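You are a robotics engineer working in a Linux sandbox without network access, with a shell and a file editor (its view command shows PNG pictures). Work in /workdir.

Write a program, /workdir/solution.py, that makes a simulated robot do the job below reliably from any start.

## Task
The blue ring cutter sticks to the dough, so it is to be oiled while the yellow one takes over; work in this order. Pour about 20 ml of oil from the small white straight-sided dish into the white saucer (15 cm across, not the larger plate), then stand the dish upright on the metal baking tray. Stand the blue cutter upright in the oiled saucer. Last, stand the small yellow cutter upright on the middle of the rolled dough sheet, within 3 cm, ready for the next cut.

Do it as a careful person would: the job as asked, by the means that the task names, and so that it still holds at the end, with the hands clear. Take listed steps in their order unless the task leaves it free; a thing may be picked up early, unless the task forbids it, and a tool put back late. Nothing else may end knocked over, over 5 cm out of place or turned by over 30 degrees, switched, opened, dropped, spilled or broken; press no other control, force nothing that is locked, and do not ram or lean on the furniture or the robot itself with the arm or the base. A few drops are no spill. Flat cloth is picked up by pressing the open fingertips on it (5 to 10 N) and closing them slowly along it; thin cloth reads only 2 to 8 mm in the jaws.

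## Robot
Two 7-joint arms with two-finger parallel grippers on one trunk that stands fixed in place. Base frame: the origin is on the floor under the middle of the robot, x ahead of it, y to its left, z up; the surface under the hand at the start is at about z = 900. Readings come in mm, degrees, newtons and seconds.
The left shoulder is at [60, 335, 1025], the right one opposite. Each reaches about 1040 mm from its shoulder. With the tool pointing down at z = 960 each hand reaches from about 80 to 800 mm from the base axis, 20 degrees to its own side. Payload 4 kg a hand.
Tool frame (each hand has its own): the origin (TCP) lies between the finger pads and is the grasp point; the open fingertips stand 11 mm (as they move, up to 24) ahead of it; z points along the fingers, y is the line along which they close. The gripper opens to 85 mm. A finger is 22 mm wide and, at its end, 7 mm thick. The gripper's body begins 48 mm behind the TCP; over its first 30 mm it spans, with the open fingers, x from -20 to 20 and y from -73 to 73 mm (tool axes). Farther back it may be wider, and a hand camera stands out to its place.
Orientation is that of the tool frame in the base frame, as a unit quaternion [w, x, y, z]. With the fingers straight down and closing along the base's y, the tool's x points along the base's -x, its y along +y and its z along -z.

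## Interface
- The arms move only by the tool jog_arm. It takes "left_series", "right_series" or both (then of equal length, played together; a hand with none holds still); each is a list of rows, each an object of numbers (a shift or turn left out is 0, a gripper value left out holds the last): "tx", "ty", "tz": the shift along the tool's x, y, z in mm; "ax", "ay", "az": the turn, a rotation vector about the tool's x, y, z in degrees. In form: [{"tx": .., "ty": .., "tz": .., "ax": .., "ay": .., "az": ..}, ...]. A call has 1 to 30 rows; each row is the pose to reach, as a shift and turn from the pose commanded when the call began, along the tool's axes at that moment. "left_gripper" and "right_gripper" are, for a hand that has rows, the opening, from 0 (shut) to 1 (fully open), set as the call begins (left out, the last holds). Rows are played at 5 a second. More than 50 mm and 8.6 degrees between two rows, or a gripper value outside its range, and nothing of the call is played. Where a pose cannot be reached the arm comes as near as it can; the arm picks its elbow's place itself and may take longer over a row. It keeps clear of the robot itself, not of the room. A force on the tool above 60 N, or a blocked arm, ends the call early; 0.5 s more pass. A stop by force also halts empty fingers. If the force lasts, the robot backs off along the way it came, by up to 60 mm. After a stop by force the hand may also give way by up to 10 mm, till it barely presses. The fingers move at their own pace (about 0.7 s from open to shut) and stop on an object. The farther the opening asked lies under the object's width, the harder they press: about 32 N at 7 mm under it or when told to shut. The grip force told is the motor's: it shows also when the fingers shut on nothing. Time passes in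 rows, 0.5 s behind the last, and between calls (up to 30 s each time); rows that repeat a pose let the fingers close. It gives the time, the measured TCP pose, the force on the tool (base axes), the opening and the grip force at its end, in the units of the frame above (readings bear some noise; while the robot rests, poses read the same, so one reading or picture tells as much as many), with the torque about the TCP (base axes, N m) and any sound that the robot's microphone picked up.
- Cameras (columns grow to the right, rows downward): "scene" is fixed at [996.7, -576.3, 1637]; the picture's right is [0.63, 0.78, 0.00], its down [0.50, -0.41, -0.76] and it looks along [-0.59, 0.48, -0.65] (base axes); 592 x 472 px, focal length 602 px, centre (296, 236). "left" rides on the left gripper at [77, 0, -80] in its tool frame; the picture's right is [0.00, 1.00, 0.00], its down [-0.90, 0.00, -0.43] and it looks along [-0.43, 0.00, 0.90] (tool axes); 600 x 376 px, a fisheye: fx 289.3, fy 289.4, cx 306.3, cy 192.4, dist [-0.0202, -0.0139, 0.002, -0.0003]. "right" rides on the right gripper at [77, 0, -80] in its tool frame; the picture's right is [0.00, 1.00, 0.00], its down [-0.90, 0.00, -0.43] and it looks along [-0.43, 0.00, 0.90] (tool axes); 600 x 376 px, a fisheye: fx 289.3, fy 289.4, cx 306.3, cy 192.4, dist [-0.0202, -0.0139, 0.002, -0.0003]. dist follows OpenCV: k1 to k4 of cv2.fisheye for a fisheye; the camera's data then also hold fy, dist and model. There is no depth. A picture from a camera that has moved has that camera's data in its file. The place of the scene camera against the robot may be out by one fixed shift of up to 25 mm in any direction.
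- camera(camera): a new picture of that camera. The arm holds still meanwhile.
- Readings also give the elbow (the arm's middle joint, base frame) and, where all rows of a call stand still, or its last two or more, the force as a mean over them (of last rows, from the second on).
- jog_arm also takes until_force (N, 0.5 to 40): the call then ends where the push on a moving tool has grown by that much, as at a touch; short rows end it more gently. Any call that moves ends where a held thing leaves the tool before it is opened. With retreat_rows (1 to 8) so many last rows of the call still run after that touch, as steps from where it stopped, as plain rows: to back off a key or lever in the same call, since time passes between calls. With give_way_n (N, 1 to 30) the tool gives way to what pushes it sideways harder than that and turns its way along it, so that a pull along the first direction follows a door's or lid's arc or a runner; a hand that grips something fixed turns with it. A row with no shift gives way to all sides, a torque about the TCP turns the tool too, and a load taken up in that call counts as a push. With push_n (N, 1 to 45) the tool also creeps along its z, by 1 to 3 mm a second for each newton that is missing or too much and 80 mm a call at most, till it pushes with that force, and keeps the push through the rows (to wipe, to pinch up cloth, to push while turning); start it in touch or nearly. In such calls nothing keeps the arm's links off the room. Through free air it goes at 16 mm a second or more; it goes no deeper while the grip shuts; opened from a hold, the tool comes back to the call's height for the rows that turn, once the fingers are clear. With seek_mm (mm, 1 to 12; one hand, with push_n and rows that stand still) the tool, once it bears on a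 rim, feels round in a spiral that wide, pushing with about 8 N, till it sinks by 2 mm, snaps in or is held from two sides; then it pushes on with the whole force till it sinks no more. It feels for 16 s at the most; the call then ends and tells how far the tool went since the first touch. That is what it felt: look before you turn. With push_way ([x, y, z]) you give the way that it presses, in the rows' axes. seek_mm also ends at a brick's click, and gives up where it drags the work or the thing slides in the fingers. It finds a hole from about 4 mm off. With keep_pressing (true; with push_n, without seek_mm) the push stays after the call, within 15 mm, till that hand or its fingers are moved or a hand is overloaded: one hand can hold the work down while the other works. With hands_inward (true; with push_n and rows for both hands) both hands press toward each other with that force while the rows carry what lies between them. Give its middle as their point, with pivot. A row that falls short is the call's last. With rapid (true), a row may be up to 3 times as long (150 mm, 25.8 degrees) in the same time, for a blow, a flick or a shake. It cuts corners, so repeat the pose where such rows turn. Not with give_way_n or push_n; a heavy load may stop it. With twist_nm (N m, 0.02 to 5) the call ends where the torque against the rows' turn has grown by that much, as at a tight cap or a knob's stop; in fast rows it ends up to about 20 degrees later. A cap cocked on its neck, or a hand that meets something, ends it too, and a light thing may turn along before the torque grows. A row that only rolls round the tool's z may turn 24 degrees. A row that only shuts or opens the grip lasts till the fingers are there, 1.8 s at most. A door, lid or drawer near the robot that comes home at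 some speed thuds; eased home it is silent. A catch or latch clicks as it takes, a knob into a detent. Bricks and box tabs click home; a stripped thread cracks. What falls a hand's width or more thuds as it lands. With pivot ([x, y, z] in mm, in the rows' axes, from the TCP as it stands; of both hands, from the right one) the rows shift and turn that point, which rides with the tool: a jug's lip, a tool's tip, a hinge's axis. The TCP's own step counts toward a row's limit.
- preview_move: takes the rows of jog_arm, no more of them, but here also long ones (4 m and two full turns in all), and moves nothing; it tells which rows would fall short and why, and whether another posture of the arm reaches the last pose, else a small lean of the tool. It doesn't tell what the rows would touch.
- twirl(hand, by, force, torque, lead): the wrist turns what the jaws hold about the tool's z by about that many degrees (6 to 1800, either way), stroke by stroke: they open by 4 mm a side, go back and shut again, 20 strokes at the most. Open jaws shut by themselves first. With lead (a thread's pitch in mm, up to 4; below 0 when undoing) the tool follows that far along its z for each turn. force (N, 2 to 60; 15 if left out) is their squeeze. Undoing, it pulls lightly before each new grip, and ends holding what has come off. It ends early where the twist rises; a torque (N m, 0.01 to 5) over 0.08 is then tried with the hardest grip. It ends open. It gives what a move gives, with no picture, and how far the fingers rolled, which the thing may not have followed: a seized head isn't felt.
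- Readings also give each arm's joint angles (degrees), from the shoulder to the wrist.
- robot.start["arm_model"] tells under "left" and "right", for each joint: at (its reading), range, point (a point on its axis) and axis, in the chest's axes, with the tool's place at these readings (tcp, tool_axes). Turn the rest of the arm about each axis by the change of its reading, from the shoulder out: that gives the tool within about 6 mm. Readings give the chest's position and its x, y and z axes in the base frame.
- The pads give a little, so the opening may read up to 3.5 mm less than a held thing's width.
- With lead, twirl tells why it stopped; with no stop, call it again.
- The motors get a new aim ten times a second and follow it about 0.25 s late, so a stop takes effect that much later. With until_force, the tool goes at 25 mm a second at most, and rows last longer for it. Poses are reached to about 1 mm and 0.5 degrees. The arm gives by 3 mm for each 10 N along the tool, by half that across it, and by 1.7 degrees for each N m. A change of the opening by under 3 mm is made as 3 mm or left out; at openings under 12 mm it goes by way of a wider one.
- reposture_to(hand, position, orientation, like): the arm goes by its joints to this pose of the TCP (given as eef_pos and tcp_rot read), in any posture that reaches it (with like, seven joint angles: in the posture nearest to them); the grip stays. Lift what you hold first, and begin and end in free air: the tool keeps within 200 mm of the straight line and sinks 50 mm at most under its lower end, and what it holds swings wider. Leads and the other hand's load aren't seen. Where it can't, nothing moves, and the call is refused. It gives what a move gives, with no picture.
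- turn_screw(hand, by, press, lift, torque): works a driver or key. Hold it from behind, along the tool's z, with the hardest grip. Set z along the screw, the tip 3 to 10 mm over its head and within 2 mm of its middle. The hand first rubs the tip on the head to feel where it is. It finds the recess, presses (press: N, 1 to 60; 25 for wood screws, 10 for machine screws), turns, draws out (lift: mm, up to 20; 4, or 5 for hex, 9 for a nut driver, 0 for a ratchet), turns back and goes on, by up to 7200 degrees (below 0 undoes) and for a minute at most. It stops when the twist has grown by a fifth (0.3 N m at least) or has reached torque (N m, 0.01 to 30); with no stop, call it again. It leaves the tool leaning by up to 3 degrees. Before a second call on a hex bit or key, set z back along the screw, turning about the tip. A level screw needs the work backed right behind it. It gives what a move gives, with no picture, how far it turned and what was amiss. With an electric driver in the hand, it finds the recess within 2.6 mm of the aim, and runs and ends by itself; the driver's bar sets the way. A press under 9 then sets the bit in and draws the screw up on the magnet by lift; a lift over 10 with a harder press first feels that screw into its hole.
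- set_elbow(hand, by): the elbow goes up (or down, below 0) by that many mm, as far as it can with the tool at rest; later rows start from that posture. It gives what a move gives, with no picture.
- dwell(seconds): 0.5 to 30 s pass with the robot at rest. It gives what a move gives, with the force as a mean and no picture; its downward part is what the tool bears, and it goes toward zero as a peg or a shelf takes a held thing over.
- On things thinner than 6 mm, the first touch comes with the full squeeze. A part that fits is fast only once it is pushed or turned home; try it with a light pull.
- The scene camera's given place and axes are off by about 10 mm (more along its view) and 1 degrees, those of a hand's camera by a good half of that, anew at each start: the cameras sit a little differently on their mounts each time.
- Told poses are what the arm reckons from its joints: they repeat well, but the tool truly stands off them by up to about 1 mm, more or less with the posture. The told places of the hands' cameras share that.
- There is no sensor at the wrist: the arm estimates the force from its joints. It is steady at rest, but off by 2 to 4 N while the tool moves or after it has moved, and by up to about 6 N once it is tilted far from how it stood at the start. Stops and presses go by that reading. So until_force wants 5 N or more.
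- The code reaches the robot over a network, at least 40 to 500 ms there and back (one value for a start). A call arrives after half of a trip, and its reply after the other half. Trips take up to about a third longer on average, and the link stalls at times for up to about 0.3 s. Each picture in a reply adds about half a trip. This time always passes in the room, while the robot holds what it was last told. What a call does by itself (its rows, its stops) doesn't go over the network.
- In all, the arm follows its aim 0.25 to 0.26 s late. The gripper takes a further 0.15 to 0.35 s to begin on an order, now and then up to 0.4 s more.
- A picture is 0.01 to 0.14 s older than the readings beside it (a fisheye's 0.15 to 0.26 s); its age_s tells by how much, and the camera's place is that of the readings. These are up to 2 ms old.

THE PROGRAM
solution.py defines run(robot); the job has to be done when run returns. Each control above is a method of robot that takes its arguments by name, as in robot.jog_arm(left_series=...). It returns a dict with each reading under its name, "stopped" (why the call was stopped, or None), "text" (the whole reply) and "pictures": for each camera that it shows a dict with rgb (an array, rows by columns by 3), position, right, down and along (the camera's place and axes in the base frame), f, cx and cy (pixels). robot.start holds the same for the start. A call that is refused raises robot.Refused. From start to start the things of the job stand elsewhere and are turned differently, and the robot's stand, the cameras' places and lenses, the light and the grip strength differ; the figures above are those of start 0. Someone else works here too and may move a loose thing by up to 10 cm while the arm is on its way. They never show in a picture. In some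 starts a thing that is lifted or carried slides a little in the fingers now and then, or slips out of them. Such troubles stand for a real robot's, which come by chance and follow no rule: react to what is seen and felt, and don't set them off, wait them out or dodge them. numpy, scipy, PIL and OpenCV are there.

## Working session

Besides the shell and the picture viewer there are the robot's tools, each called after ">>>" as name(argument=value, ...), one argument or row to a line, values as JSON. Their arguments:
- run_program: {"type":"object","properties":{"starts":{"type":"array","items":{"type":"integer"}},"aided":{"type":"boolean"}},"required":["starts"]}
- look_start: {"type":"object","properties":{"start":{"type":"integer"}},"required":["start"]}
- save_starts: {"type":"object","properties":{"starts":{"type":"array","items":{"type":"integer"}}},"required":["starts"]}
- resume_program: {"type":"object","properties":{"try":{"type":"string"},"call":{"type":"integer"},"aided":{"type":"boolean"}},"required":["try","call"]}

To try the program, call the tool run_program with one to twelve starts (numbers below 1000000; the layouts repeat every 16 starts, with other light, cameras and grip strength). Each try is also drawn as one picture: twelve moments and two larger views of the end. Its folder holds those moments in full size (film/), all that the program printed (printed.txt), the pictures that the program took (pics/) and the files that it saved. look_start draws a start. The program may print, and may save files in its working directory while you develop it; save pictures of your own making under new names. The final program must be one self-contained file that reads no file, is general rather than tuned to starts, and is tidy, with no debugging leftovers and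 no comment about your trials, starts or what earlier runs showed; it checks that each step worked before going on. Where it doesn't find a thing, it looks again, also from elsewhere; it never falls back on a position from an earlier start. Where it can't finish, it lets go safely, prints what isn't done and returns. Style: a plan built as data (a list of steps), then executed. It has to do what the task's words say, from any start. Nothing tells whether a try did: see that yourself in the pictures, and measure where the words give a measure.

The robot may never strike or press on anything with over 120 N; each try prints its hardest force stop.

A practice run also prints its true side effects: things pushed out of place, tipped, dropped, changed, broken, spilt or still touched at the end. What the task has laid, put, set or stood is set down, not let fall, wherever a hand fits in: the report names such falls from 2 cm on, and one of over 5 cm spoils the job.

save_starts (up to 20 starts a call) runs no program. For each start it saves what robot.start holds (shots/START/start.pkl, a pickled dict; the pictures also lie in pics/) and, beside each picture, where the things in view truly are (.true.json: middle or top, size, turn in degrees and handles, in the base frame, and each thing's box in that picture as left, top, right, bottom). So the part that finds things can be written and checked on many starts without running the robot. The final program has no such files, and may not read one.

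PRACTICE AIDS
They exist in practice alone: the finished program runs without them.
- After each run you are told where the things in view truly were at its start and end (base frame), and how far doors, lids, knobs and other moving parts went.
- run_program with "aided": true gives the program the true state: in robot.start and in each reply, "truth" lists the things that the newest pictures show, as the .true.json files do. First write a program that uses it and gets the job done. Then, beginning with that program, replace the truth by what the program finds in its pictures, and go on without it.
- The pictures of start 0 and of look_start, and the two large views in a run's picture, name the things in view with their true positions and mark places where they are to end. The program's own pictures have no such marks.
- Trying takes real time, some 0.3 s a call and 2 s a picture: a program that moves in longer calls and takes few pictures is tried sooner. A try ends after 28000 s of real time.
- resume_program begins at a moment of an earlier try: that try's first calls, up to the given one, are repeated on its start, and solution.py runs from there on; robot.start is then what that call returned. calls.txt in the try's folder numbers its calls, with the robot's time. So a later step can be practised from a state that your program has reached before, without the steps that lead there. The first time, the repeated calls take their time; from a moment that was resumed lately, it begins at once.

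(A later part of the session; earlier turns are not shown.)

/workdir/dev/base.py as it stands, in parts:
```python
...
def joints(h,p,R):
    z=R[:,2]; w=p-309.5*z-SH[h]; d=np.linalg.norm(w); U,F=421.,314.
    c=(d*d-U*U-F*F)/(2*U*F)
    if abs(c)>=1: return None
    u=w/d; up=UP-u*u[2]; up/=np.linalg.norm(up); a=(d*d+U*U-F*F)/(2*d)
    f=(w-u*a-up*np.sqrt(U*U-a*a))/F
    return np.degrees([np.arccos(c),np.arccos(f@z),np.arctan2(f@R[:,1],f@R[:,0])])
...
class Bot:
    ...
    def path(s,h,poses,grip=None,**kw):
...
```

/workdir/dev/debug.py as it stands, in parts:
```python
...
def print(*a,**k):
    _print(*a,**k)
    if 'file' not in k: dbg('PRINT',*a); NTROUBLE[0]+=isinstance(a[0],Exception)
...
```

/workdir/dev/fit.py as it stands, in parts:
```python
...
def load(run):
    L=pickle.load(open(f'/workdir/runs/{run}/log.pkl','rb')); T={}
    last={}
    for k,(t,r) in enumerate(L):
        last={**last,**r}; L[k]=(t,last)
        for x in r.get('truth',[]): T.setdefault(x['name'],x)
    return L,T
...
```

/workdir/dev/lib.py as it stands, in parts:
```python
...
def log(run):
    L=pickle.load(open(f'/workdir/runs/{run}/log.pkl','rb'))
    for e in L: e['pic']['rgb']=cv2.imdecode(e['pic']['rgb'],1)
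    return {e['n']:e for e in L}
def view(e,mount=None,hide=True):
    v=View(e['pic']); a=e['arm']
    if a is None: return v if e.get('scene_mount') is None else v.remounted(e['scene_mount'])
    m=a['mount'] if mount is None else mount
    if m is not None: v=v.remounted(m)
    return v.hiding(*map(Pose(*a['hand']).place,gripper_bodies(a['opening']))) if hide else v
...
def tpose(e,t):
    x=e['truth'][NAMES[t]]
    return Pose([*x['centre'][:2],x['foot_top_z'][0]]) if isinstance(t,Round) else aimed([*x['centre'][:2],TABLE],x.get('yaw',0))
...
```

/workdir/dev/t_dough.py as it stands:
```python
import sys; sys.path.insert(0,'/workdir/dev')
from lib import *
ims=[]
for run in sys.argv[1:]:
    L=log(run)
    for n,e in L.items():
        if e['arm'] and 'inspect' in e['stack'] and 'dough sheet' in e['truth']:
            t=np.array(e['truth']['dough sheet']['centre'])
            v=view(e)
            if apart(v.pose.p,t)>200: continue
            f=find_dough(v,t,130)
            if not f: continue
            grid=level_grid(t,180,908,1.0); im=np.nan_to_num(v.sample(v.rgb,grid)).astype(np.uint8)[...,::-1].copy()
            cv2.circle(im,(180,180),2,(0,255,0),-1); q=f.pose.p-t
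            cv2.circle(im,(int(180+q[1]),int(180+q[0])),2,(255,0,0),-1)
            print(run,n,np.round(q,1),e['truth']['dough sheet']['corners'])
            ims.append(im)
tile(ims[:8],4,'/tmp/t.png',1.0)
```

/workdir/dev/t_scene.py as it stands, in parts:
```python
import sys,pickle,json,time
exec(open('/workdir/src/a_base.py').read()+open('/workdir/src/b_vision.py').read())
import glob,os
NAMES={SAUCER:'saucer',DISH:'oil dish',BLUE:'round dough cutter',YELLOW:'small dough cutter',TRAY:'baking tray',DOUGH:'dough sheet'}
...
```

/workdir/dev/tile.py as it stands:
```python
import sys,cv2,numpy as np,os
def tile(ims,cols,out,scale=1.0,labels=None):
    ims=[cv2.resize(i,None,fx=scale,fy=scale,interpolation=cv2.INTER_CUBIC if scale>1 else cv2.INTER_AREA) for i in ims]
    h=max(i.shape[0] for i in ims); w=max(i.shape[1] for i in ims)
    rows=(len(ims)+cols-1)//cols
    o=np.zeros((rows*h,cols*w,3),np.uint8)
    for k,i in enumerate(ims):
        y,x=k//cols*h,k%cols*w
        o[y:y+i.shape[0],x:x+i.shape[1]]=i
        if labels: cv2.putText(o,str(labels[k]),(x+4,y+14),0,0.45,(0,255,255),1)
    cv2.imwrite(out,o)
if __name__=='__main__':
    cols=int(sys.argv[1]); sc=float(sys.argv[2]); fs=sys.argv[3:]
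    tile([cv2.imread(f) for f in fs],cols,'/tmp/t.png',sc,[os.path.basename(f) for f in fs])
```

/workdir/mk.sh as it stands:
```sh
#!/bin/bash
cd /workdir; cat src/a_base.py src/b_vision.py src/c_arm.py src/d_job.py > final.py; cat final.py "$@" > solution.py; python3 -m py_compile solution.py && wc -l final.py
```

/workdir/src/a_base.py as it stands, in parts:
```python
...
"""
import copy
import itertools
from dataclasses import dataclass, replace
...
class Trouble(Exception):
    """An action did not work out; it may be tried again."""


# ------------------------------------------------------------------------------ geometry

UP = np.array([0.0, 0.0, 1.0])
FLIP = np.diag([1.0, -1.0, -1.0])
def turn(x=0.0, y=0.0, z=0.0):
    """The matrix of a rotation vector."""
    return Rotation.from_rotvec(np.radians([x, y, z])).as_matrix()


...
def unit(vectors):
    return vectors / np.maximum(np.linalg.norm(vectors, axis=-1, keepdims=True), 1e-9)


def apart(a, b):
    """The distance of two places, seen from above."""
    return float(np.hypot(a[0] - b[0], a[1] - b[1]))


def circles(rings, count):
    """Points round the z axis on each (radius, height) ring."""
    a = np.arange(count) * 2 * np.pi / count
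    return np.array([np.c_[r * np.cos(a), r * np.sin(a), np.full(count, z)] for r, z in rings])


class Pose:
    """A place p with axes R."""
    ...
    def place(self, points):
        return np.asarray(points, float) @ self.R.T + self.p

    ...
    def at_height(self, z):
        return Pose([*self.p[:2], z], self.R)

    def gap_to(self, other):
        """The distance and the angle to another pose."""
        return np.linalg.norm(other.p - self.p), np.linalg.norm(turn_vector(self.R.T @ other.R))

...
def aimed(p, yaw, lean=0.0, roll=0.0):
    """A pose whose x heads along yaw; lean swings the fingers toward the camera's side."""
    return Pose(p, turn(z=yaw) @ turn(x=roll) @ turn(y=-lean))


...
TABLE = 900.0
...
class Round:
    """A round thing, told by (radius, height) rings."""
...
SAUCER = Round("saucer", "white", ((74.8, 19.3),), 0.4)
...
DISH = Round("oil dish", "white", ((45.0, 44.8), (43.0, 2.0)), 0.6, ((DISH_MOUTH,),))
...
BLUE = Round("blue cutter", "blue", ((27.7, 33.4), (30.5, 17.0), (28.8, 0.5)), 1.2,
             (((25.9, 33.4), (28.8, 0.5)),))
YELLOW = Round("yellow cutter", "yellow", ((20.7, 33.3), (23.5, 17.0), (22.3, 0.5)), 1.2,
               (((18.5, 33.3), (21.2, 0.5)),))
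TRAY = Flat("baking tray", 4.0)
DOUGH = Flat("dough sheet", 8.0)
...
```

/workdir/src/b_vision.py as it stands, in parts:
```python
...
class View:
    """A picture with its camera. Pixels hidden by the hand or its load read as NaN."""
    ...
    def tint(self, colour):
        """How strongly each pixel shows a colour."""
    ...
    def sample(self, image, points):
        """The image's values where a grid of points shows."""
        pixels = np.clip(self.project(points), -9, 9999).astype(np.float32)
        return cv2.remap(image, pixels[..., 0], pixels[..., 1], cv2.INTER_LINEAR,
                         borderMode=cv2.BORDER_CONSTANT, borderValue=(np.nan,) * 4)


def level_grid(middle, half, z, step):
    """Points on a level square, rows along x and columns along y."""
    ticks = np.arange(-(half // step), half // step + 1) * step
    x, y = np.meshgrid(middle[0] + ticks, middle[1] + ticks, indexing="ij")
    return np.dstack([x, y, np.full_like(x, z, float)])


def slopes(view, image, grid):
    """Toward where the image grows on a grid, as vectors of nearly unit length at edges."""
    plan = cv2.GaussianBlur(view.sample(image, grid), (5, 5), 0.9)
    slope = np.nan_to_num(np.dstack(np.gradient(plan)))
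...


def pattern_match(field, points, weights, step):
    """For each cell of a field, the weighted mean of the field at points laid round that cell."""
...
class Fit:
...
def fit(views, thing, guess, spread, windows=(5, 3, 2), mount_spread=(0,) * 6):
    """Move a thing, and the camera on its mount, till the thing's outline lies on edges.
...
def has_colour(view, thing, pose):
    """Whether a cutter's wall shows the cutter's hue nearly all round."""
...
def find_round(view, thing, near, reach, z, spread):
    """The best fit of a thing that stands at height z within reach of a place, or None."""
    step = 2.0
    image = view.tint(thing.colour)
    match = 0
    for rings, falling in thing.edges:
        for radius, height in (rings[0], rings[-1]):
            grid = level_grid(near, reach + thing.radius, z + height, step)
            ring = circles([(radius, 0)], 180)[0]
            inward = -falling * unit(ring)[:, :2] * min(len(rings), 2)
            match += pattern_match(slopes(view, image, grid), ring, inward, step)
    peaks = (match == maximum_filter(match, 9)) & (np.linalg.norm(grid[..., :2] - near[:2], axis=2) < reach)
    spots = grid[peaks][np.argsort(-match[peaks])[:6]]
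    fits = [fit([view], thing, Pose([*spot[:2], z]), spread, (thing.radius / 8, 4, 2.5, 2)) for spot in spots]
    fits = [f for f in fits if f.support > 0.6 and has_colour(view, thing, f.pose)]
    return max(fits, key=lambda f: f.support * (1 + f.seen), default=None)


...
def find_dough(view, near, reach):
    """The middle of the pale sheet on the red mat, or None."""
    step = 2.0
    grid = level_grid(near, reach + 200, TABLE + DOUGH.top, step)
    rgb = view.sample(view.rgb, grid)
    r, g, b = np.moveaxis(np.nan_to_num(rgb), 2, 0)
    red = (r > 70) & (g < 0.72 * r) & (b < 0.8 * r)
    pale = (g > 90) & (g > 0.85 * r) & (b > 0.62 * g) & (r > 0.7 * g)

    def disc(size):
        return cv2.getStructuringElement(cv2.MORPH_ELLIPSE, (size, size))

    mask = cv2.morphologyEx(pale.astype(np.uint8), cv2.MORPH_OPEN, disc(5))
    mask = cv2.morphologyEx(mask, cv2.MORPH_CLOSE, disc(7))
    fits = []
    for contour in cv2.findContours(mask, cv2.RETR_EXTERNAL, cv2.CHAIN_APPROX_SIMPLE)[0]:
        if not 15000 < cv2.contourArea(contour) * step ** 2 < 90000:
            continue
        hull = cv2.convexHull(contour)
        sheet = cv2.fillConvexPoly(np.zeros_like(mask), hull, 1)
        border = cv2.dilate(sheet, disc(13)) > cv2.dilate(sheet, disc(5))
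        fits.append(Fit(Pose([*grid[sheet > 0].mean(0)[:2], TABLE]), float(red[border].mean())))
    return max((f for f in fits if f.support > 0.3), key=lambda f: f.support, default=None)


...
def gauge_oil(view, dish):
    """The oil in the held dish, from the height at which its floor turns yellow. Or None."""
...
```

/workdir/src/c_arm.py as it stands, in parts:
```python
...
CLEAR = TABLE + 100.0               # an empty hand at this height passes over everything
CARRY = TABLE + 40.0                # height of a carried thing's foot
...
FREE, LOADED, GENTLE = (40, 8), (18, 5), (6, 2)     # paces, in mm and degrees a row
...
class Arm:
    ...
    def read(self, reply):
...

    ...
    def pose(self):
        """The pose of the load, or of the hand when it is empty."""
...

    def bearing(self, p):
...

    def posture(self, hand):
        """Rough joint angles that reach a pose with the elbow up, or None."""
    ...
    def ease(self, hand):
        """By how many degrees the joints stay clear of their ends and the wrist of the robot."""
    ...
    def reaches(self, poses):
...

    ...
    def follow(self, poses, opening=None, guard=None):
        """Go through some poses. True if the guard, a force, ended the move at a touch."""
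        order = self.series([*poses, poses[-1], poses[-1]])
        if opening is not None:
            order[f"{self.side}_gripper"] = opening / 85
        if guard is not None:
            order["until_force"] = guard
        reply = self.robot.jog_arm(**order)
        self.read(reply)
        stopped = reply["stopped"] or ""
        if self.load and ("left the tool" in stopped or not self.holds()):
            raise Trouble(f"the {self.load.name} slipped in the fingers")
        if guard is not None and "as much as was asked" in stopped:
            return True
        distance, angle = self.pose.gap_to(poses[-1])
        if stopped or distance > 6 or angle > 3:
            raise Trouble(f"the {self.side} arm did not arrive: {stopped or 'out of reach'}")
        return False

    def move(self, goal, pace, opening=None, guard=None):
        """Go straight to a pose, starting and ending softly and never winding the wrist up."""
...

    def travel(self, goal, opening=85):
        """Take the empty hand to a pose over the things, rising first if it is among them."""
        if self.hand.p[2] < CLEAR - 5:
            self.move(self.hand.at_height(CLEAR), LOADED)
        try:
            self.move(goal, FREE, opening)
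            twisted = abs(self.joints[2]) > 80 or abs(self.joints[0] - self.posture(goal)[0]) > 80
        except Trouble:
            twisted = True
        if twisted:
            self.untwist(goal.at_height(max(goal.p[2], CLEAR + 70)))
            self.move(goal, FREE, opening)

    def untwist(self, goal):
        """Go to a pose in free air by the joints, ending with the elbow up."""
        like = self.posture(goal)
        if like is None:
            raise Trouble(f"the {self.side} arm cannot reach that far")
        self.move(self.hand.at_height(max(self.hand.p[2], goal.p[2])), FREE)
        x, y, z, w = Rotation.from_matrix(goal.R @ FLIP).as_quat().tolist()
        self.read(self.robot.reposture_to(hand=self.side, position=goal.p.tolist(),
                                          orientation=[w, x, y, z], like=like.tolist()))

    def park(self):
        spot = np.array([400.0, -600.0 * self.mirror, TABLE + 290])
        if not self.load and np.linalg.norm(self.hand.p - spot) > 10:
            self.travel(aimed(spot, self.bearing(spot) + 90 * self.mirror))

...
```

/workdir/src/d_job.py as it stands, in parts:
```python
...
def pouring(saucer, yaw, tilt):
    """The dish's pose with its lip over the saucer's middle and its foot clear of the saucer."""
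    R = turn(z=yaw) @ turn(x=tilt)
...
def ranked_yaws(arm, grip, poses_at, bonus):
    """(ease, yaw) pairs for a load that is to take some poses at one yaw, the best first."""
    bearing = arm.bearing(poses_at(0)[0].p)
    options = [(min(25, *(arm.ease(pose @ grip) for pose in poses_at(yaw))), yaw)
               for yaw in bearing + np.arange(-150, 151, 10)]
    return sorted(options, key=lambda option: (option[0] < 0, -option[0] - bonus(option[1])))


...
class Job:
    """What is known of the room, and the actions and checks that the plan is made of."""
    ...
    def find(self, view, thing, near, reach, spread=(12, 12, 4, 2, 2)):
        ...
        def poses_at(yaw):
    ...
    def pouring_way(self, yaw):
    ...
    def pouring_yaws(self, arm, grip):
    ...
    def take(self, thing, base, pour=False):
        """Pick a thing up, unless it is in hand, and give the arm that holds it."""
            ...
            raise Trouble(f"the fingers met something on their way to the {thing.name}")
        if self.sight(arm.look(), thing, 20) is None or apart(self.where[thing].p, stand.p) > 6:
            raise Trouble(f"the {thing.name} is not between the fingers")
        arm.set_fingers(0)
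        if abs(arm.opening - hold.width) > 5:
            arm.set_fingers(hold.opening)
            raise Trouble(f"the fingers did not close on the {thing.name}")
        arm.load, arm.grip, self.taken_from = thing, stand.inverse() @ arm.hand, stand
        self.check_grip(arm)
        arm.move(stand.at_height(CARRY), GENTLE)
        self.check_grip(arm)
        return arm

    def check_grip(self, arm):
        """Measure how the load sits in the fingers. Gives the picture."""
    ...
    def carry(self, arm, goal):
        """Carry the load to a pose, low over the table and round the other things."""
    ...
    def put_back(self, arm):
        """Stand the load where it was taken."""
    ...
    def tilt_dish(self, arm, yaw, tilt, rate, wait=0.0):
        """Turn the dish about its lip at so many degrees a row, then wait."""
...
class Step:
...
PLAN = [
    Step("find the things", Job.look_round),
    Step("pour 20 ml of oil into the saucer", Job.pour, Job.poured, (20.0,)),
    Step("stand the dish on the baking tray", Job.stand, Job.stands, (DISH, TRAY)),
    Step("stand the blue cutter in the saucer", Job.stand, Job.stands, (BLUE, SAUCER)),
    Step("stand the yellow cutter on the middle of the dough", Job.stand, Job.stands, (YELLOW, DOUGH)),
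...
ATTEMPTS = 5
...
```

View /tmp/t.png

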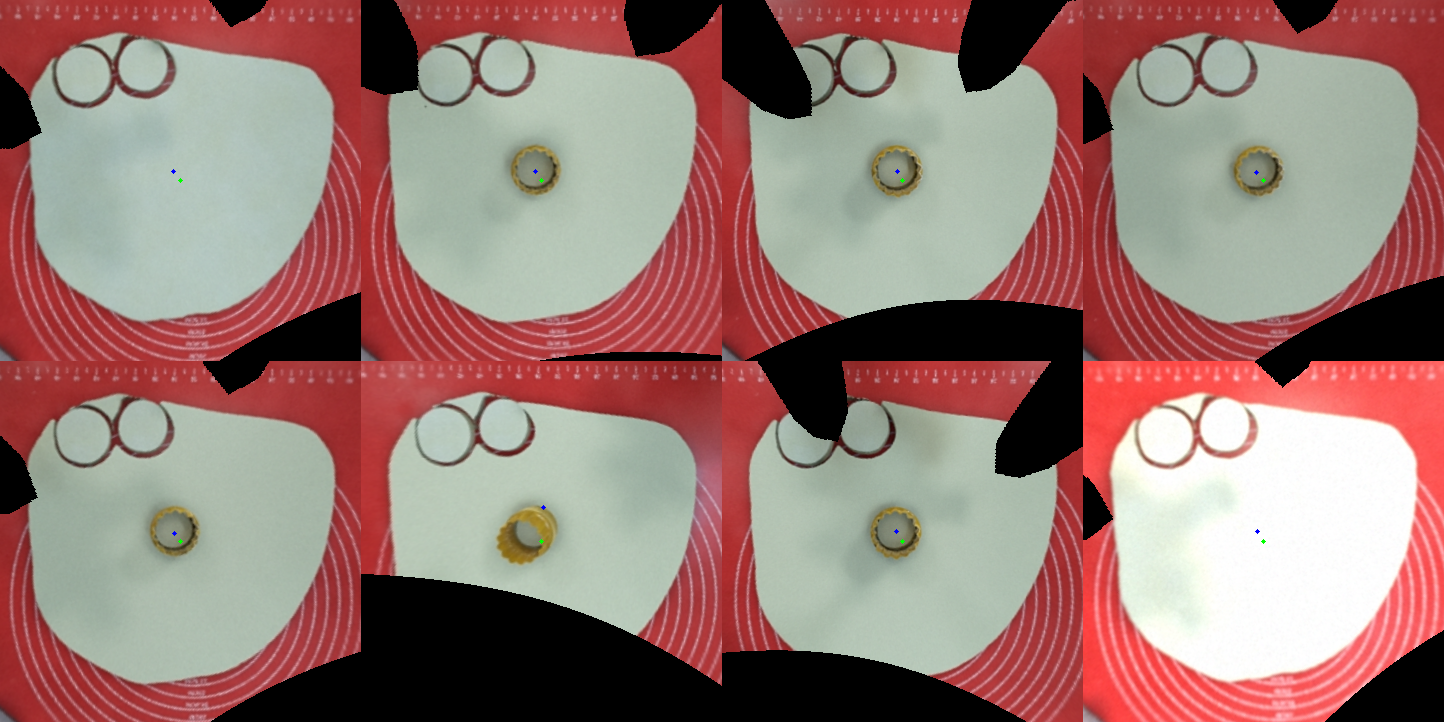

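```bash
cd /workdir; python3 - <<'E'
import json,numpy as np
for s in range(16):
    T={}
    for x in json.load(open(f'shots/{s}/pics/000_scene.true.json'))['things']: T.setdefault(x['name'],x)
    d=T['dough sheet']; c=np.array(d['centre'])
    print(s,c,(np.array(d['corners'])-c)[:,:2].astype(int).tolist(),'blue',(np.array(T['round dough cutter']['centre'])-c)[:2])
E
cat > /tmp/a.py <<'E'
import sys,pickle,json; sys.path.insert(0,'/workdir/dev')
from lib import *
st=pickle.load(open('/workdir/shots/8/start.pkl','rb')); v=View(st['pictures']['scene'])
f=fit([v],YELLOW,Pose([497-20,-608,910]),(30,30,30,0,0),(6,4,2.5,2)); print(f.pose.p,f.support,f.seen,has_colour(v,YELLOW,f.pose))
wall = [(r - inset, z) for r, z in YELLOW.outline[:2] for inset in (0.5, 1.5, 3)]
rgb = v.sample(v.rgb, f.pose.place(circles(wall, 36)))
hue, sat, _ = np.moveaxis(cv2.cvtColor(np.nan_to_num(rgb), cv2.COLOR_RGB2HSV), 2, 0)
print(np.round(hue[[2,5]]),np.round(sat[[2,5]],2))
im=np.array(st['pictures']['scene']['rgb'])[100:160,185:245,::-1].copy(); cv2.imwrite('/tmp/t.png',cv2.resize(im,None,fx=8,fy=8,interpolation=0))
E
python3 /tmp/a.py
```

```text
0 [ 789. -116.  904.] [[105, -114], [93, 99], [-113, 132], [-122, -128]] blue [-87.  34.]
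1 [ 839. -116.  904.] [[105, -114], [93, 99], [-113, 132], [-122, -128]] blue [-87.  34.]
2 [ 689. -116.  904.] [[105, -113], [93, 100], [-113, 133], [-122, -128]] blue [-87.  34.]
3 [ 839. -266.  904.] [[105, -114], [93, 99], [-113, 132], [-122, -128]] blue [-87.  34.]
4 [ 739. -116.  904.] [[105, -114], [93, 99], [-113, 132], [-122, -128]] blue [-87.  34.]
5 [ 739. -166.  904.] [[105, -114], [93, 99], [-113, 132], [-122, -128]] blue [-87.  34.]
6 [ 789. -116.  904.] [[105, -114], [93, 99], [-113, 132], [-122, -128]] blue [-87.  34.]
7 [ 739. -166.  904.] [[105, -114], [93, 99], [-113, 132], [-122, -128]] blue [-87.  34.]
8 [ 789. -216.  904.] [[105, -113], [93, 100], [-113, 133], [-122, -128]] blue [-87.  34.]
9 [839. -66. 904.] [[105, -114], [93, 99], [-112, 132], [-122, -128]] blue [-87.  34.]
10 [ 739. -116.  904.] [[105, -114], [93, 99], [-113, 132], [-122, -128]] blue [-87.  34.]
11 [ 839. -116.  904.] [[105, -113], [93, 100], [-113, 133], [-122, -128]] blue [-87.  34.]
12 [ 839. -116.  904.] [[105, -114], [93, 99], [-113, 132], [-122, -128]] blue [-87.  34.]
13 [ 839. -216.  904.] [[105, -114], [93, 99], [-113, 132], [-122, -128]] blue [-87.  34.]
14 [ 839. -216.  904.] [[105, -113], [93, 100], [-113, 133], [-122, -128]] blue [-87.  34.]
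15 [ 789. -216.  904.] [[105, -114], [93, 99], [-113, 132], [-122, -128]] blue [-87.  34.]
[ 463.90876816 -609.37453055  912.85163917] 1.0 0.5052083333333334 True
[[42. 42. 42. 42. 42. 43. 42. 42. 43. 43. 42. 42. 43. 43. 43. 43. 43. 42.
  42. 42. 42. 41. 42. 41. 41. 41. 42. 42. 41. 41. 41. 41. 41. 41. 41. 42.]
 [43. 43. 43. 44. 44. 44. 44. 44. 44. 44. 44. 44. 44. 44. 44. 44. 43. 43.
  43. 44. 44. 45. 44. 43. 42. 42. 42. 41. 42. 43. 43. 43. 43. 43. 42. 42.]] [[0.78 0.88 0.93 0.95 0.94 0.88 0.99 0.97 0.9  0.93 0.94 0.93 0.96 0.97
  0.92 0.9  0.79 0.74 0.75 0.72 0.74 0.71 0.65 0.7  0.73 0.64 0.7  0.71
  0.69 0.66 0.68 0.7  0.7  0.72 0.7  0.72]
 [0.62 0.72 0.76 0.76 0.83 0.72 0.65 0.63 0.63 0.7  0.75 0.76 0.75 0.75
  0.68 0.65 0.6  0.59 0.65 0.74 0.81 0.89 0.88 0.89 0.95 0.96 0.94 1.
  0.94 0.89 0.9  0.88 0.84 0.76 0.71 0.65]]
```

```bash
cd /workdir; tail -12 runs/014_start10/calls.txt | cut -c1-400; cat runs/014_start7/printed.txt; cat runs/014_start1/printed.txt; grep -h UNTWIST runs/01[234]*/debug.txt; cat runs/014_start1/debug.txt | sed -n 1,200p | cut -c1-150 | tail -75
```

```text
154 306.4 s jog_arm
155 306.5 s camera
156 308.7 s jog_arm
157 308.7 s camera
158 311.3 s jog_arm
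159 313.6 s jog_arm
160 316.0 s jog_arm
161 318.4 s jog_arm
162 321.3 s jog_arm
163 322.6 s jog_arm
164 324.4 s jog_arm
165 325.5 s jog_arm
the saucer holds 20.1 ml of oil
the oil dish stands 41 mm from the baking tray's middle, tilted by 1 degrees
the blue cutter cannot be seen clearly
the blue cutter cannot be seen clearly
the blue cutter cannot be seen clearly
the blue cutter cannot be seen clearly
ABORTED (practice limit)
the saucer holds 20.7 ml of oil
the oil dish stands 90 mm from the baking tray's middle, tilted by 0 degrees
the blue cutter cannot be seen clearly
the blue cutter cannot be seen clearly
the blue cutter cannot be seen clearly
the blue cutter cannot be seen clearly
ABORTED (practice limit)
 493.3 p94 UNTWIST right [-38.  18.   1.  58.  -0. 104.  91.]
  19.6 p0 UNTWIST right [-37.  18.   2.  59.  -1. 104.  91.]
  19.6 p0 UNTWIST right [-37.  18.   2.  59.  -0. 104.  91.]
 263.9 p44 fingers 0 -> 60.1 z 934.9 q [ 19.  35. -13.  79.   8.  67.  15.]
 263.9 p45 inhand blue cutter sup 1.00 seen 0.73 d [ 0.2 -1.8 -0.6] [-0.1 -1.9] err [ 2.6  0.6 -0.1] tilt 1.9/0
 267.6 p46 inhand blue cutter sup 1.00 seen 0.71 d [ 1.4 -1.4  0.4] [-0.5 -0.1] err [3.6 1.6 0.6] tilt 0.5/0
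 270.3 p46 carried to [528. -97. 940.] yaw-b 20 ease 46 q [ 19.  33. -13.  76.   7.  72.  15.]
 270.3 p47 inhand blue cutter sup 1.00 seen 0.71 d [ 1.6 -1.8  0.1] [-0.5 -0.1] err [3.3 1.9 0.3] tilt 0.6/0
 270.3 p47 find saucer hand [529. -97. 899.] sup 1.00 seen 0.61 err [ 1.9 -0.6 -0.8] tilt 0.9/0
 273.7 p48 inhand blue cutter sup 1.00 seen 0.71 d [ 1.5 -1.4  0. ] [-0.6  0.8] err [3.3 2.3 0.7] tilt 1.0/0
 280.0 p48    stop: stopped in row 10 (right hand): the force on the tool changed by as much as was asked; the commanded pose now  [[-1.4, -0.1, 0.4]]
 282.9 p48 fingers 83 -> 83.2 z 934.9 q [ 19.  35. -13.  79.   8.  67.  15.]
 288.1 p49 find saucer hand [528. -97. 900.] sup 1.00 seen 1.00 err [ 1.3 -1.3 -0.2] tilt 1.4/0
 288.1 p49 find blue cutter hand NONE
 291.0 p50 find blue cutter hand NONE
 301.8 p52 find blue cutter hand [528. -99. 909.] sup 1.00 seen 1.03 err [ 0.9 -1.2  3.1] tilt 0.2/0
 301.8 p52 SEARCHED blue cutter
 304.8 p53 find blue cutter hand NONE
 315.7 p55 find blue cutter hand [528. -99. 909.] sup 1.00 seen 1.03 err [ 1.4 -1.4  2.8] tilt 0.2/0
 315.7 p55 SEARCHED blue cutter
 318.7 p56 find blue cutter hand NONE
 329.5 p58 find blue cutter hand [528. -99. 909.] sup 1.00 seen 1.02 err [ 0.9 -1.4  2.8] tilt 0.1/0
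 329.5 p58 SEARCHED blue cutter
 329.5 p58 PRINT the blue cutter cannot be seen clearly
 329.5 p59 choose blue cutter right lean -0 yaw-b 20
 333.9 p60 find blue cutter hand [530. -98. 906.] sup 1.00 seen 1.00 err [2.7 0.4 0.4] tilt 0.3/0
 341.1 p61 find blue cutter hand [530. -98. 905.] sup 1.00 seen 1.01 err [ 2.7 -0.  -0.6] tilt 0.4/0
 344.6 p61 fingers 0 -> 60.1 z 936.1 q [ 16.  36. -18.  79.  11.  67.  12.]
 344.6 p62 inhand blue cutter sup 1.00 seen 0.74 d [ 0.9 -1.2 -0.3] [ 0.2 -2.7] err [2.7 0.5 0.2] tilt 2.7/0
 348.3 p63 inhand blue cutter sup 1.00 seen 0.71 d [ 1.9 -0.9  0.4] [-0.7 -0.1] err [3.3 1.8 1.3] tilt 0.7/0
 351.0 p63 carried to [528. -97. 940.] yaw-b 20 ease 46 q [ 16.  34. -18.  76.  11.  72.  12.]
 351.0 p64 inhand blue cutter sup 1.00 seen 0.71 d [ 1.6 -1.4  0.5] [-0.9 -0.3] err [3.4 2.2 1.2] tilt 0.9/0
 351.0 p64 find saucer hand [529. -97. 899.] sup 1.00 seen 0.60 err [ 1.8 -0.8 -0.7] tilt 0.9/0
 354.3 p65 inhand blue cutter sup 1.00 seen 0.71 d [ 1.3 -1.3  0.5] [-0.4  0.7] err [4.1 1.8 0.3] tilt 0.8/0
 360.7 p65    stop: stopped in row 10 (right hand): the force on the tool changed by as much as was asked; the commanded pose now  [[-1.5, -0.3, 0.0]]
 363.6 p65 fingers 83 -> 83.2 z 936.1 q [ 16.  35. -18.  80.  11.  67.  12.]
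 368.8 p66 find saucer hand [528. -97. 900.] sup 1.00 seen 1.00 err [ 1.1 -1.  -0.4] tilt 1.1/0
 368.8 p66 find blue cutter hand NONE
 371.7 p67 find blue cutter hand NONE
 382.5 p69 find blue cutter hand [527. -99. 909.] sup 0.99 seen 1.03 err [ 1.4 -1.   2.9] tilt 0.3/0
 382.5 p69 SEARCHED blue cutter
 385.5 p70 find blue cutter hand NONE
 396.4 p72 find blue cutter hand [527. -99. 909.] sup 1.00 seen 1.03 err [ 1.2 -0.8  3.4] tilt 0.2/0
 396.4 p72 SEARCHED blue cutter
 399.4 p73 find blue cutter hand NONE
 410.2 p75 find blue cutter hand NONE
 413.1 p76 find blue cutter hand NONE
 416.9 p77 find blue cutter hand [525. -99. 908.] sup 1.00 seen 1.02 err [-0.6 -0.9  2.1] tilt 0.6/0
 416.9 p77 SEARCHED blue cutter
 416.9 p77 PRINT the blue cutter cannot be seen clearly
 416.9 p78 choose blue cutter right lean -0 yaw-b 70
 421.5 p79 find blue cutter hand [527. -97. 907.] sup 1.00 seen 1.00 err [1.4 1.1 0.7] tilt 0.2/0
 428.8 p80 find blue cutter hand [528. -97. 905.] sup 1.00 seen 1.00 err [ 1.8  0.8 -0.9] tilt 0.1/0
 432.1 p80 fingers 0 -> 60.5 z 935.3 q [ 11.  37. -28.  79.  18.  68.  57.]
 432.1 p81 inhand blue cutter sup 1.00 seen 0.73 d [ 0.3 -2.2 -0.9] [-0.4 -2.3] err [ 1.5  1.  -0.4] tilt 2.4/0
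 435.8 p82 inhand blue cutter sup 1.00 seen 0.72 d [ 1.6 -1.9 -0.4] [-0.7 -0.2] err [0.6 2.6 0.9] tilt 0.7/0
 438.7 p82 carried to [528. -97. 940.] yaw-b 70 ease 46 q [ 11.  36. -28.  76.  17.  73.  58.]
 438.7 p83 inhand blue cutter sup 1.00 seen 0.71 d [ 1.5 -2.   0.3] [-0.7  0.1] err [1.2 2.9 0.9] tilt 0.7/0
 438.7 p83 find saucer hand [529. -97. 900.] sup 1.00 seen 0.60 err [ 1.9 -0.6  0.3] tilt 0.7/0
 442.0 p84 inhand blue cutter sup 1.00 seen 0.70 d [-0.3  0.  -0.6] [-0.   0.8] err [0.8 2.2 0.3] tilt 0.7/1
 448.3 p84    stop: stopped in row 9 (right hand): the force on the tool changed by as much as was asked; the commanded pose now l [[-1.7, -0.4, 0.1]]
 451.0 p84 fingers 83 -> 83.2 z 935.7 q [ 10.  38. -28.  78.  17.  69.  57.]
 456.2 p85 find saucer hand [528. -96. 900.] sup 1.00 seen 1.00 err [ 0.4  0.  -0.2] tilt 2.1/0
 456.2 p85 find blue cutter hand NONE
 459.0 p86 find blue cutter hand NONE
 469.7 p88 find blue cutter hand NONE
 472.5 p89 find blue cutter hand NONE
 476.3 p90 find blue cutter hand [ 526. -100.  908.] sup 1.00 seen 1.01 err [-1.  -0.8  2. ] tilt 0.6/0
 476.3 p90 SEARCHED blue cutter
 479.7 p91 find blue cutter hand NONE
 490.5 p93 find blue cutter hand NONE
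 493.3 p94 find blue cutter hand [ 528. -100.  910.] sup 0.99 seen 1.04 err [ 0.7 -0.5  4.3] tilt 0.2/0
 493.3 p94 SEARCHED blue cutter
 496.5 p95 find blue cutter hand NONE
 507.3 p97 find blue cutter hand [ 528. -100.  909.] sup 1.00 seen 1.02 err [ 0.6 -0.8  2.7] tilt 0.2/0
 507.3 p97 SEARCHED blue cutter
 507.3 p97 PRINT the blue cutter cannot be seen clearly
 507.3 p97 real 1075 s
```

```bash
cd /workdir; python3 - <<'E'
import sys; sys.path.insert(0,'dev'); from sub import sub
sub('src/b_vision.py',
(("    step = 2.0\n    image = view.tint(thing.colour)\n    match = 0","    fits = [f for f in fits if f.support > 0.6"),
'''    step = 2.0
    image = view.tint(thing.colour)
    spots = []
    for rings, falling in thing.edges:
        match = 0
        for radius, height in (rings[0], rings[-1]):
            grid = level_grid(near, reach + thing.radius, z + height, step)
            ring = circles([(radius, 0)], 180)[0]
            match += pattern_match(slopes(view, image, grid), ring, -falling * unit(ring)[:, :2], step)
        inside = np.linalg.norm(grid[..., :2] - near[:2], axis=2) < reach
        peaks = inside & (match == maximum_filter(match, 9))
        spots += list(grid[peaks][np.argsort(-match[peaks])[:5 if falling == 1 else 3]])
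    windows = (thing.radius / 8, 4, 2.5, 2)
    fits = [fit([view], thing, Pose([*spot[:2], z]), spread, windows) for spot in spots]
'''),
('''        fits.append(Fit(Pose([*grid[sheet > 0].mean(0)[:2], TABLE]), float(red[border].mean())))
''','''        uncut = cv2.morphologyEx(sheet * ~red, cv2.MORPH_OPEN, disc(35)) > 0
        if uncut.any():
            fits.append(Fit(Pose([*grid[uncut].mean(0)[:2], TABLE]), float(red[border].mean())))
'''),
('"""The middle of the pale sheet on the red mat, or None."""','"""The middle of the pale sheet on the red mat, without the rounds cut from it. Or None."""'))
sub('src/a_base.py',("import copy\n","import contextlib\nimport copy\n"))
sub('src/c_arm.py',
(("    def travel(self","    def park(self"),'''    def travel(self, goal, opening=85):
        """Take the empty hand to a pose over the things, rising first if it is among them."""
        if self.hand.p[2] < CLEAR - 15:
            self.move(self.hand.at_height(CLEAR), LOADED)
        with contextlib.suppress(OutOfReach):
            self.move(goal, FREE, opening)
            if abs(self.joints[2]) < 80 and abs(self.joints[0] - self.posture(goal)[0]) < 80:
                return
        self.untwist(goal)
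        self.move(goal, FREE, opening)

    def untwist(self, goal):
        """Draw the hand in and up, then go by the joints to an elbow-up posture facing a pose."""
        def drawn_in(pose):
            spot = self.shoulder + turn(z=self.bearing(pose.p)) @ [430, 0, 0]
            return aimed([*spot[:2], CLEAR + 130], pose.yaw)

        with contextlib.suppress(OutOfReach):
            self.move(drawn_in(self.hand), FREE)
        if self.hand.p[2] < CLEAR + 40:
            raise Trouble(f"the {self.side} arm has no room to change its posture")
        station = drawn_in(goal)
        x, y, z, w = Rotation.from_matrix(station.R @ FLIP).as_quat().tolist()
        self.read(self.robot.reposture_to(hand=self.side, position=station.p.tolist(),
                                          orientation=[w, x, y, z], like=self.posture(station).tolist()))

'''),
('''        distance, angle = self.pose.gap_to(poses[-1])
        if stopped or distance > 6 or angle > 3:
            raise Trouble(f"the {self.side} arm did not arrive: {stopped or 'out of reach'}")
''','''        if stopped:
            raise Trouble(f"the {self.side} arm {stopped}")
        distance, angle = self.pose.gap_to(poses[-1])
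        if distance > 6 or angle > 3:
            raise OutOfReach(f"the {self.side} arm fell short of a pose")
'''))
sub('src/a_base.py',('''    """An action did not work out; it may be tried again."""
''','''    """An action did not work out; it may be tried again."""


class OutOfReach(Trouble):
    """An arm could not follow its rows."""
'''))
sub('src/d_job.py',
('''    options = [(min(25, *(arm.ease(pose @ grip) for pose in poses_at(yaw))), yaw)
               for yaw in bearing + np.arange(-150, 151, 10)]
''','''    options = [(min(22, *(arm.ease(pose @ grip) for pose in poses_at(bearing + twist))) - 0.03 * abs(twist),
                bearing + twist) for twist in range(-150, 151, 10)]
'''))
E
grep -h "stop:" runs/01[0-4]*/debug.txt | sed 's/.*stop://' | cut -c1-110 | sed 's/row [0-9]*/row N/' | sort | uniq -c
python3 dev/t_dough.py 014_start8 014_start10 | cut -c1-40
cat > dev/t_find.py <<'E'
# regression: every round thing that lies in a hand picture, searched from a guess 20 mm off
import sys; sys.path.insert(0,'/workdir/dev')
from lib import *
class R: start=None
job=Job.__new__(Job); res={}
for run in sys.argv[1:]:
    L=log(run)
    for n,e in L.items():
        if not e['arm'] or e['arm']['mount'] is None: continue
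        st=e['stack']
        if 'check_grip' in st: continue
        job.where={t:tpose(e,t) for t in (SAUCER,TRAY,DOUGH) if NAMES[t] in e['truth']}
        v=view(e)
        for t in (SAUCER,DISH,BLUE,YELLOW):
            if NAMES[t] not in e['truth']: continue
            p=tpose(e,t)
            rim=v.sample(v.rgb,p.place(circles([(t.radius,t.height)],36)))
            if np.isfinite(rim[...,0]).mean()<0.7 or apart(v.pose.p,p.p)>200: continue
            f=job.find(v,t,p.p+[14,14,0],130)
            err=None if f is None else apart(f.pose.p,p.p)
            res.setdefault(t.name,[]).append(99 if err is None else err)
            if err is None or err>6 or f.pose.tilt>4.5: print(run,n,t.name,st[-3:],'NONE' if f is None else (np.round(f.pose.p-p.p,1),round(f.support,2),round(f.pose.tilt,1)))
for k,a in res.items(): print(k,len(a),'missed',sum(x==99 for x in a),'median',np.round(np.median(a),1),'p90',np.round(np.percentile(a,90),1))
E
(python3 dev/t_scene.py > /tmp/scene.txt &) ; time python3 dev/t_find.py 014_start8 014_start10 014_start7 014_start1; sleep 5; cut -c1-150 /tmp/scene.txt | grep -n NONE; wc -l /tmp/scene.txt
```

```text
     22  stopped in row N (left hand): the force on the tool changed by as much as was asked; the commanded pose now 
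     19  stopped in row N (right hand): the force on the tool changed by as much as was asked; the commanded pose now
      4  stopped in row N (right hand): the force on the tool changed by as much as was asked; the commanded pose now 
014_start8 33 [ 5.1  2.6 -5. ] [[894.0, 
014_start8 41 [ 1.9 -0.7 -5. ] [[894.0, 
014_start8 42 [ 0.  -1.2 -5. ] [[894.0, 
014_start8 44 [ 5.3  2.6 -5. ] [[894.0, 
014_start8 45 [ 1.9 -1.6 -5. ] [[894.0, 
014_start8 47 [-23.6  10.9  -5. ] [[894.
014_start8 48 [ 2.3  2.  -5. ] [[894.0, 
014_start10 54 [ 3.3  3.7 -4. ] [[844.0,
014_start10 58 [ 3.3  3.3 -4. ] [[844.0,
oil dish 12 missed 0 median 0.9 p90 1.6
blue cutter 118 missed 0 median 1.8 p90 2.7
saucer 109 missed 0 median 1.6 p90 2.3
yellow cutter 75 missed 0 median 2.6 p90 3.3
0 /tmp/scene.txt
real	0m46.050s
user	0m44.775s
sys	0m0.271s
```

```bash
cd /workdir; sleep 45; cut -c1-175 /tmp/scene.txt | awk '/NONE/'; wc -l /tmp/scene.txt; python3 - <<'E'
import json
for s in (7,8,1,10):
    T={}
    for x in json.load(open(f'shots/{s}/pics/000_scene.true.json'))['things']: T.setdefault(x['name'],x)
    print(s,{k:T[k]['centre'][:2] for k in ('saucer','oil dish','small dough cutter','baking tray') if k in T})
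E
grep -h "poured at\|pool" runs/014_start{7,8,1,10}/debug.txt
```

```text
0 /tmp/scene.txt
7 {'saucer': [457.0, -142.0], 'oil dish': [459.0, 12.0], 'small dough cutter': [473.0, -291.0], 'baking tray': [405.0, 270.0]}
8 {'saucer': [431.0, -249.0], 'oil dish': [480.0, -23.0], 'small dough cutter': [497.0, -608.0], 'baking tray': [411.0, 271.0]}
1 {'saucer': [527.0, -96.0], 'oil dish': [451.0, 51.0], 'small dough cutter': [588.0, -433.0], 'baking tray': [505.0, 320.0]}
10 {'saucer': [330.0, -272.0], 'oil dish': [337.0, 34.0], 'small dough cutter': [465.0, -286.0], 'baking tray': [405.0, 320.0]}
 108.1 p17    poured at 59.4
 112.7 p18    pool 18.1 r 43.03
 115.3 p19    pool 18.1 r 43.03
 124.1 p19    poured at 60.9
 128.7 p20    pool 20.1 r 44.05
 131.4 p21    pool 20.1 r 44.07
  91.3 p17    poured at 58.3
  95.3 p18    pool 18.4 r 43.18
  97.5 p19    pool 18.4 r 43.20
 105.6 p19    poured at 60.0
 109.9 p20    pool 20.2 r 44.11
 112.1 p21    pool 20.2 r 44.09
 105.1 p17    poured at 59.3
 110.0 p18    pool 16.8 r 42.38
 113.0 p19    pool 16.8 r 42.40
 122.8 p19    poured at 63.1
 128.0 p20    pool 20.7 r 44.35
 131.0 p21    pool 20.7 r 44.34
  87.0 p17    poured at 62.2
  91.4 p18    pool 19.1 r 43.57
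  93.5 p19    pool 19.2 r 43.58
```

```bash
cd /workdir; cat > dev/exp_spill.py <<'E'

# ---- experiment: repeat earlier tilts over the bare counter
EXP={(457,-142):((400,-480),(59.4,60.9)),(431,-249):((450,-440),(58.3,60.0)),(527,-96):((480,-280),(59.3,63.1)),(330,-272):((400,-460),(62.2,))}
def x_spill(job,spot,tilts):
    arm=job.take(DISH,TRAY,pour=True)
    real=job.where[SAUCER]; job.where[Round('s','white',((75,19),),1)]=real
    job.where[SAUCER]=Pose([*spot,TABLE])
    yaw=[y for e,y in job.pouring_yaws(arm,arm.grip)[:8] if arm.reaches(job.pouring_way(y))][0]
    job.carry(arm,pouring(job.where[SAUCER].p,yaw,0).at_height(CARRY)); job.check_grip(arm)
    for t in (22,29,36,43): job.tilt_dish(arm,yaw,t,2.5,1.0); gauge_oil(job.check_grip(arm),arm.pose)
    onset=48
    for t in tilts:
        job.tilt_dish(arm,yaw,onset-4,2.5); job.tilt_dish(arm,yaw,t,0.8,3.0); job.tilt_dish(arm,yaw,46,2.5,1.5); job.check_grip(arm); job.robot.dwell(seconds=1.5); job.check_grip(arm); onset=t
    job.tilt_dish(arm,yaw,0,3); job.put_back(arm); job.where[SAUCER]=real
_run2=run
def run(robot):
    s=[x for x in robot.start['truth'] if x['name']=='saucer'][0]['centre']
    for k,v in EXP.items():
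        if apart(k,s)<3:
            global ATTEMPTS; ATTEMPTS=1
            PLAN[:]=[PLAN[0],Step('spill',x_spill,None,v)]
    _run2(robot)
E
./mk.sh dev/debug.py dev/exp_spill.py; sleep 20; cat /tmp/scene.txt | cut -c1-170 | awk '/NONE/'; wc -l /tmp/scene.txt
```

```text
1240 final.py
36 /tmp/scene.txt
```

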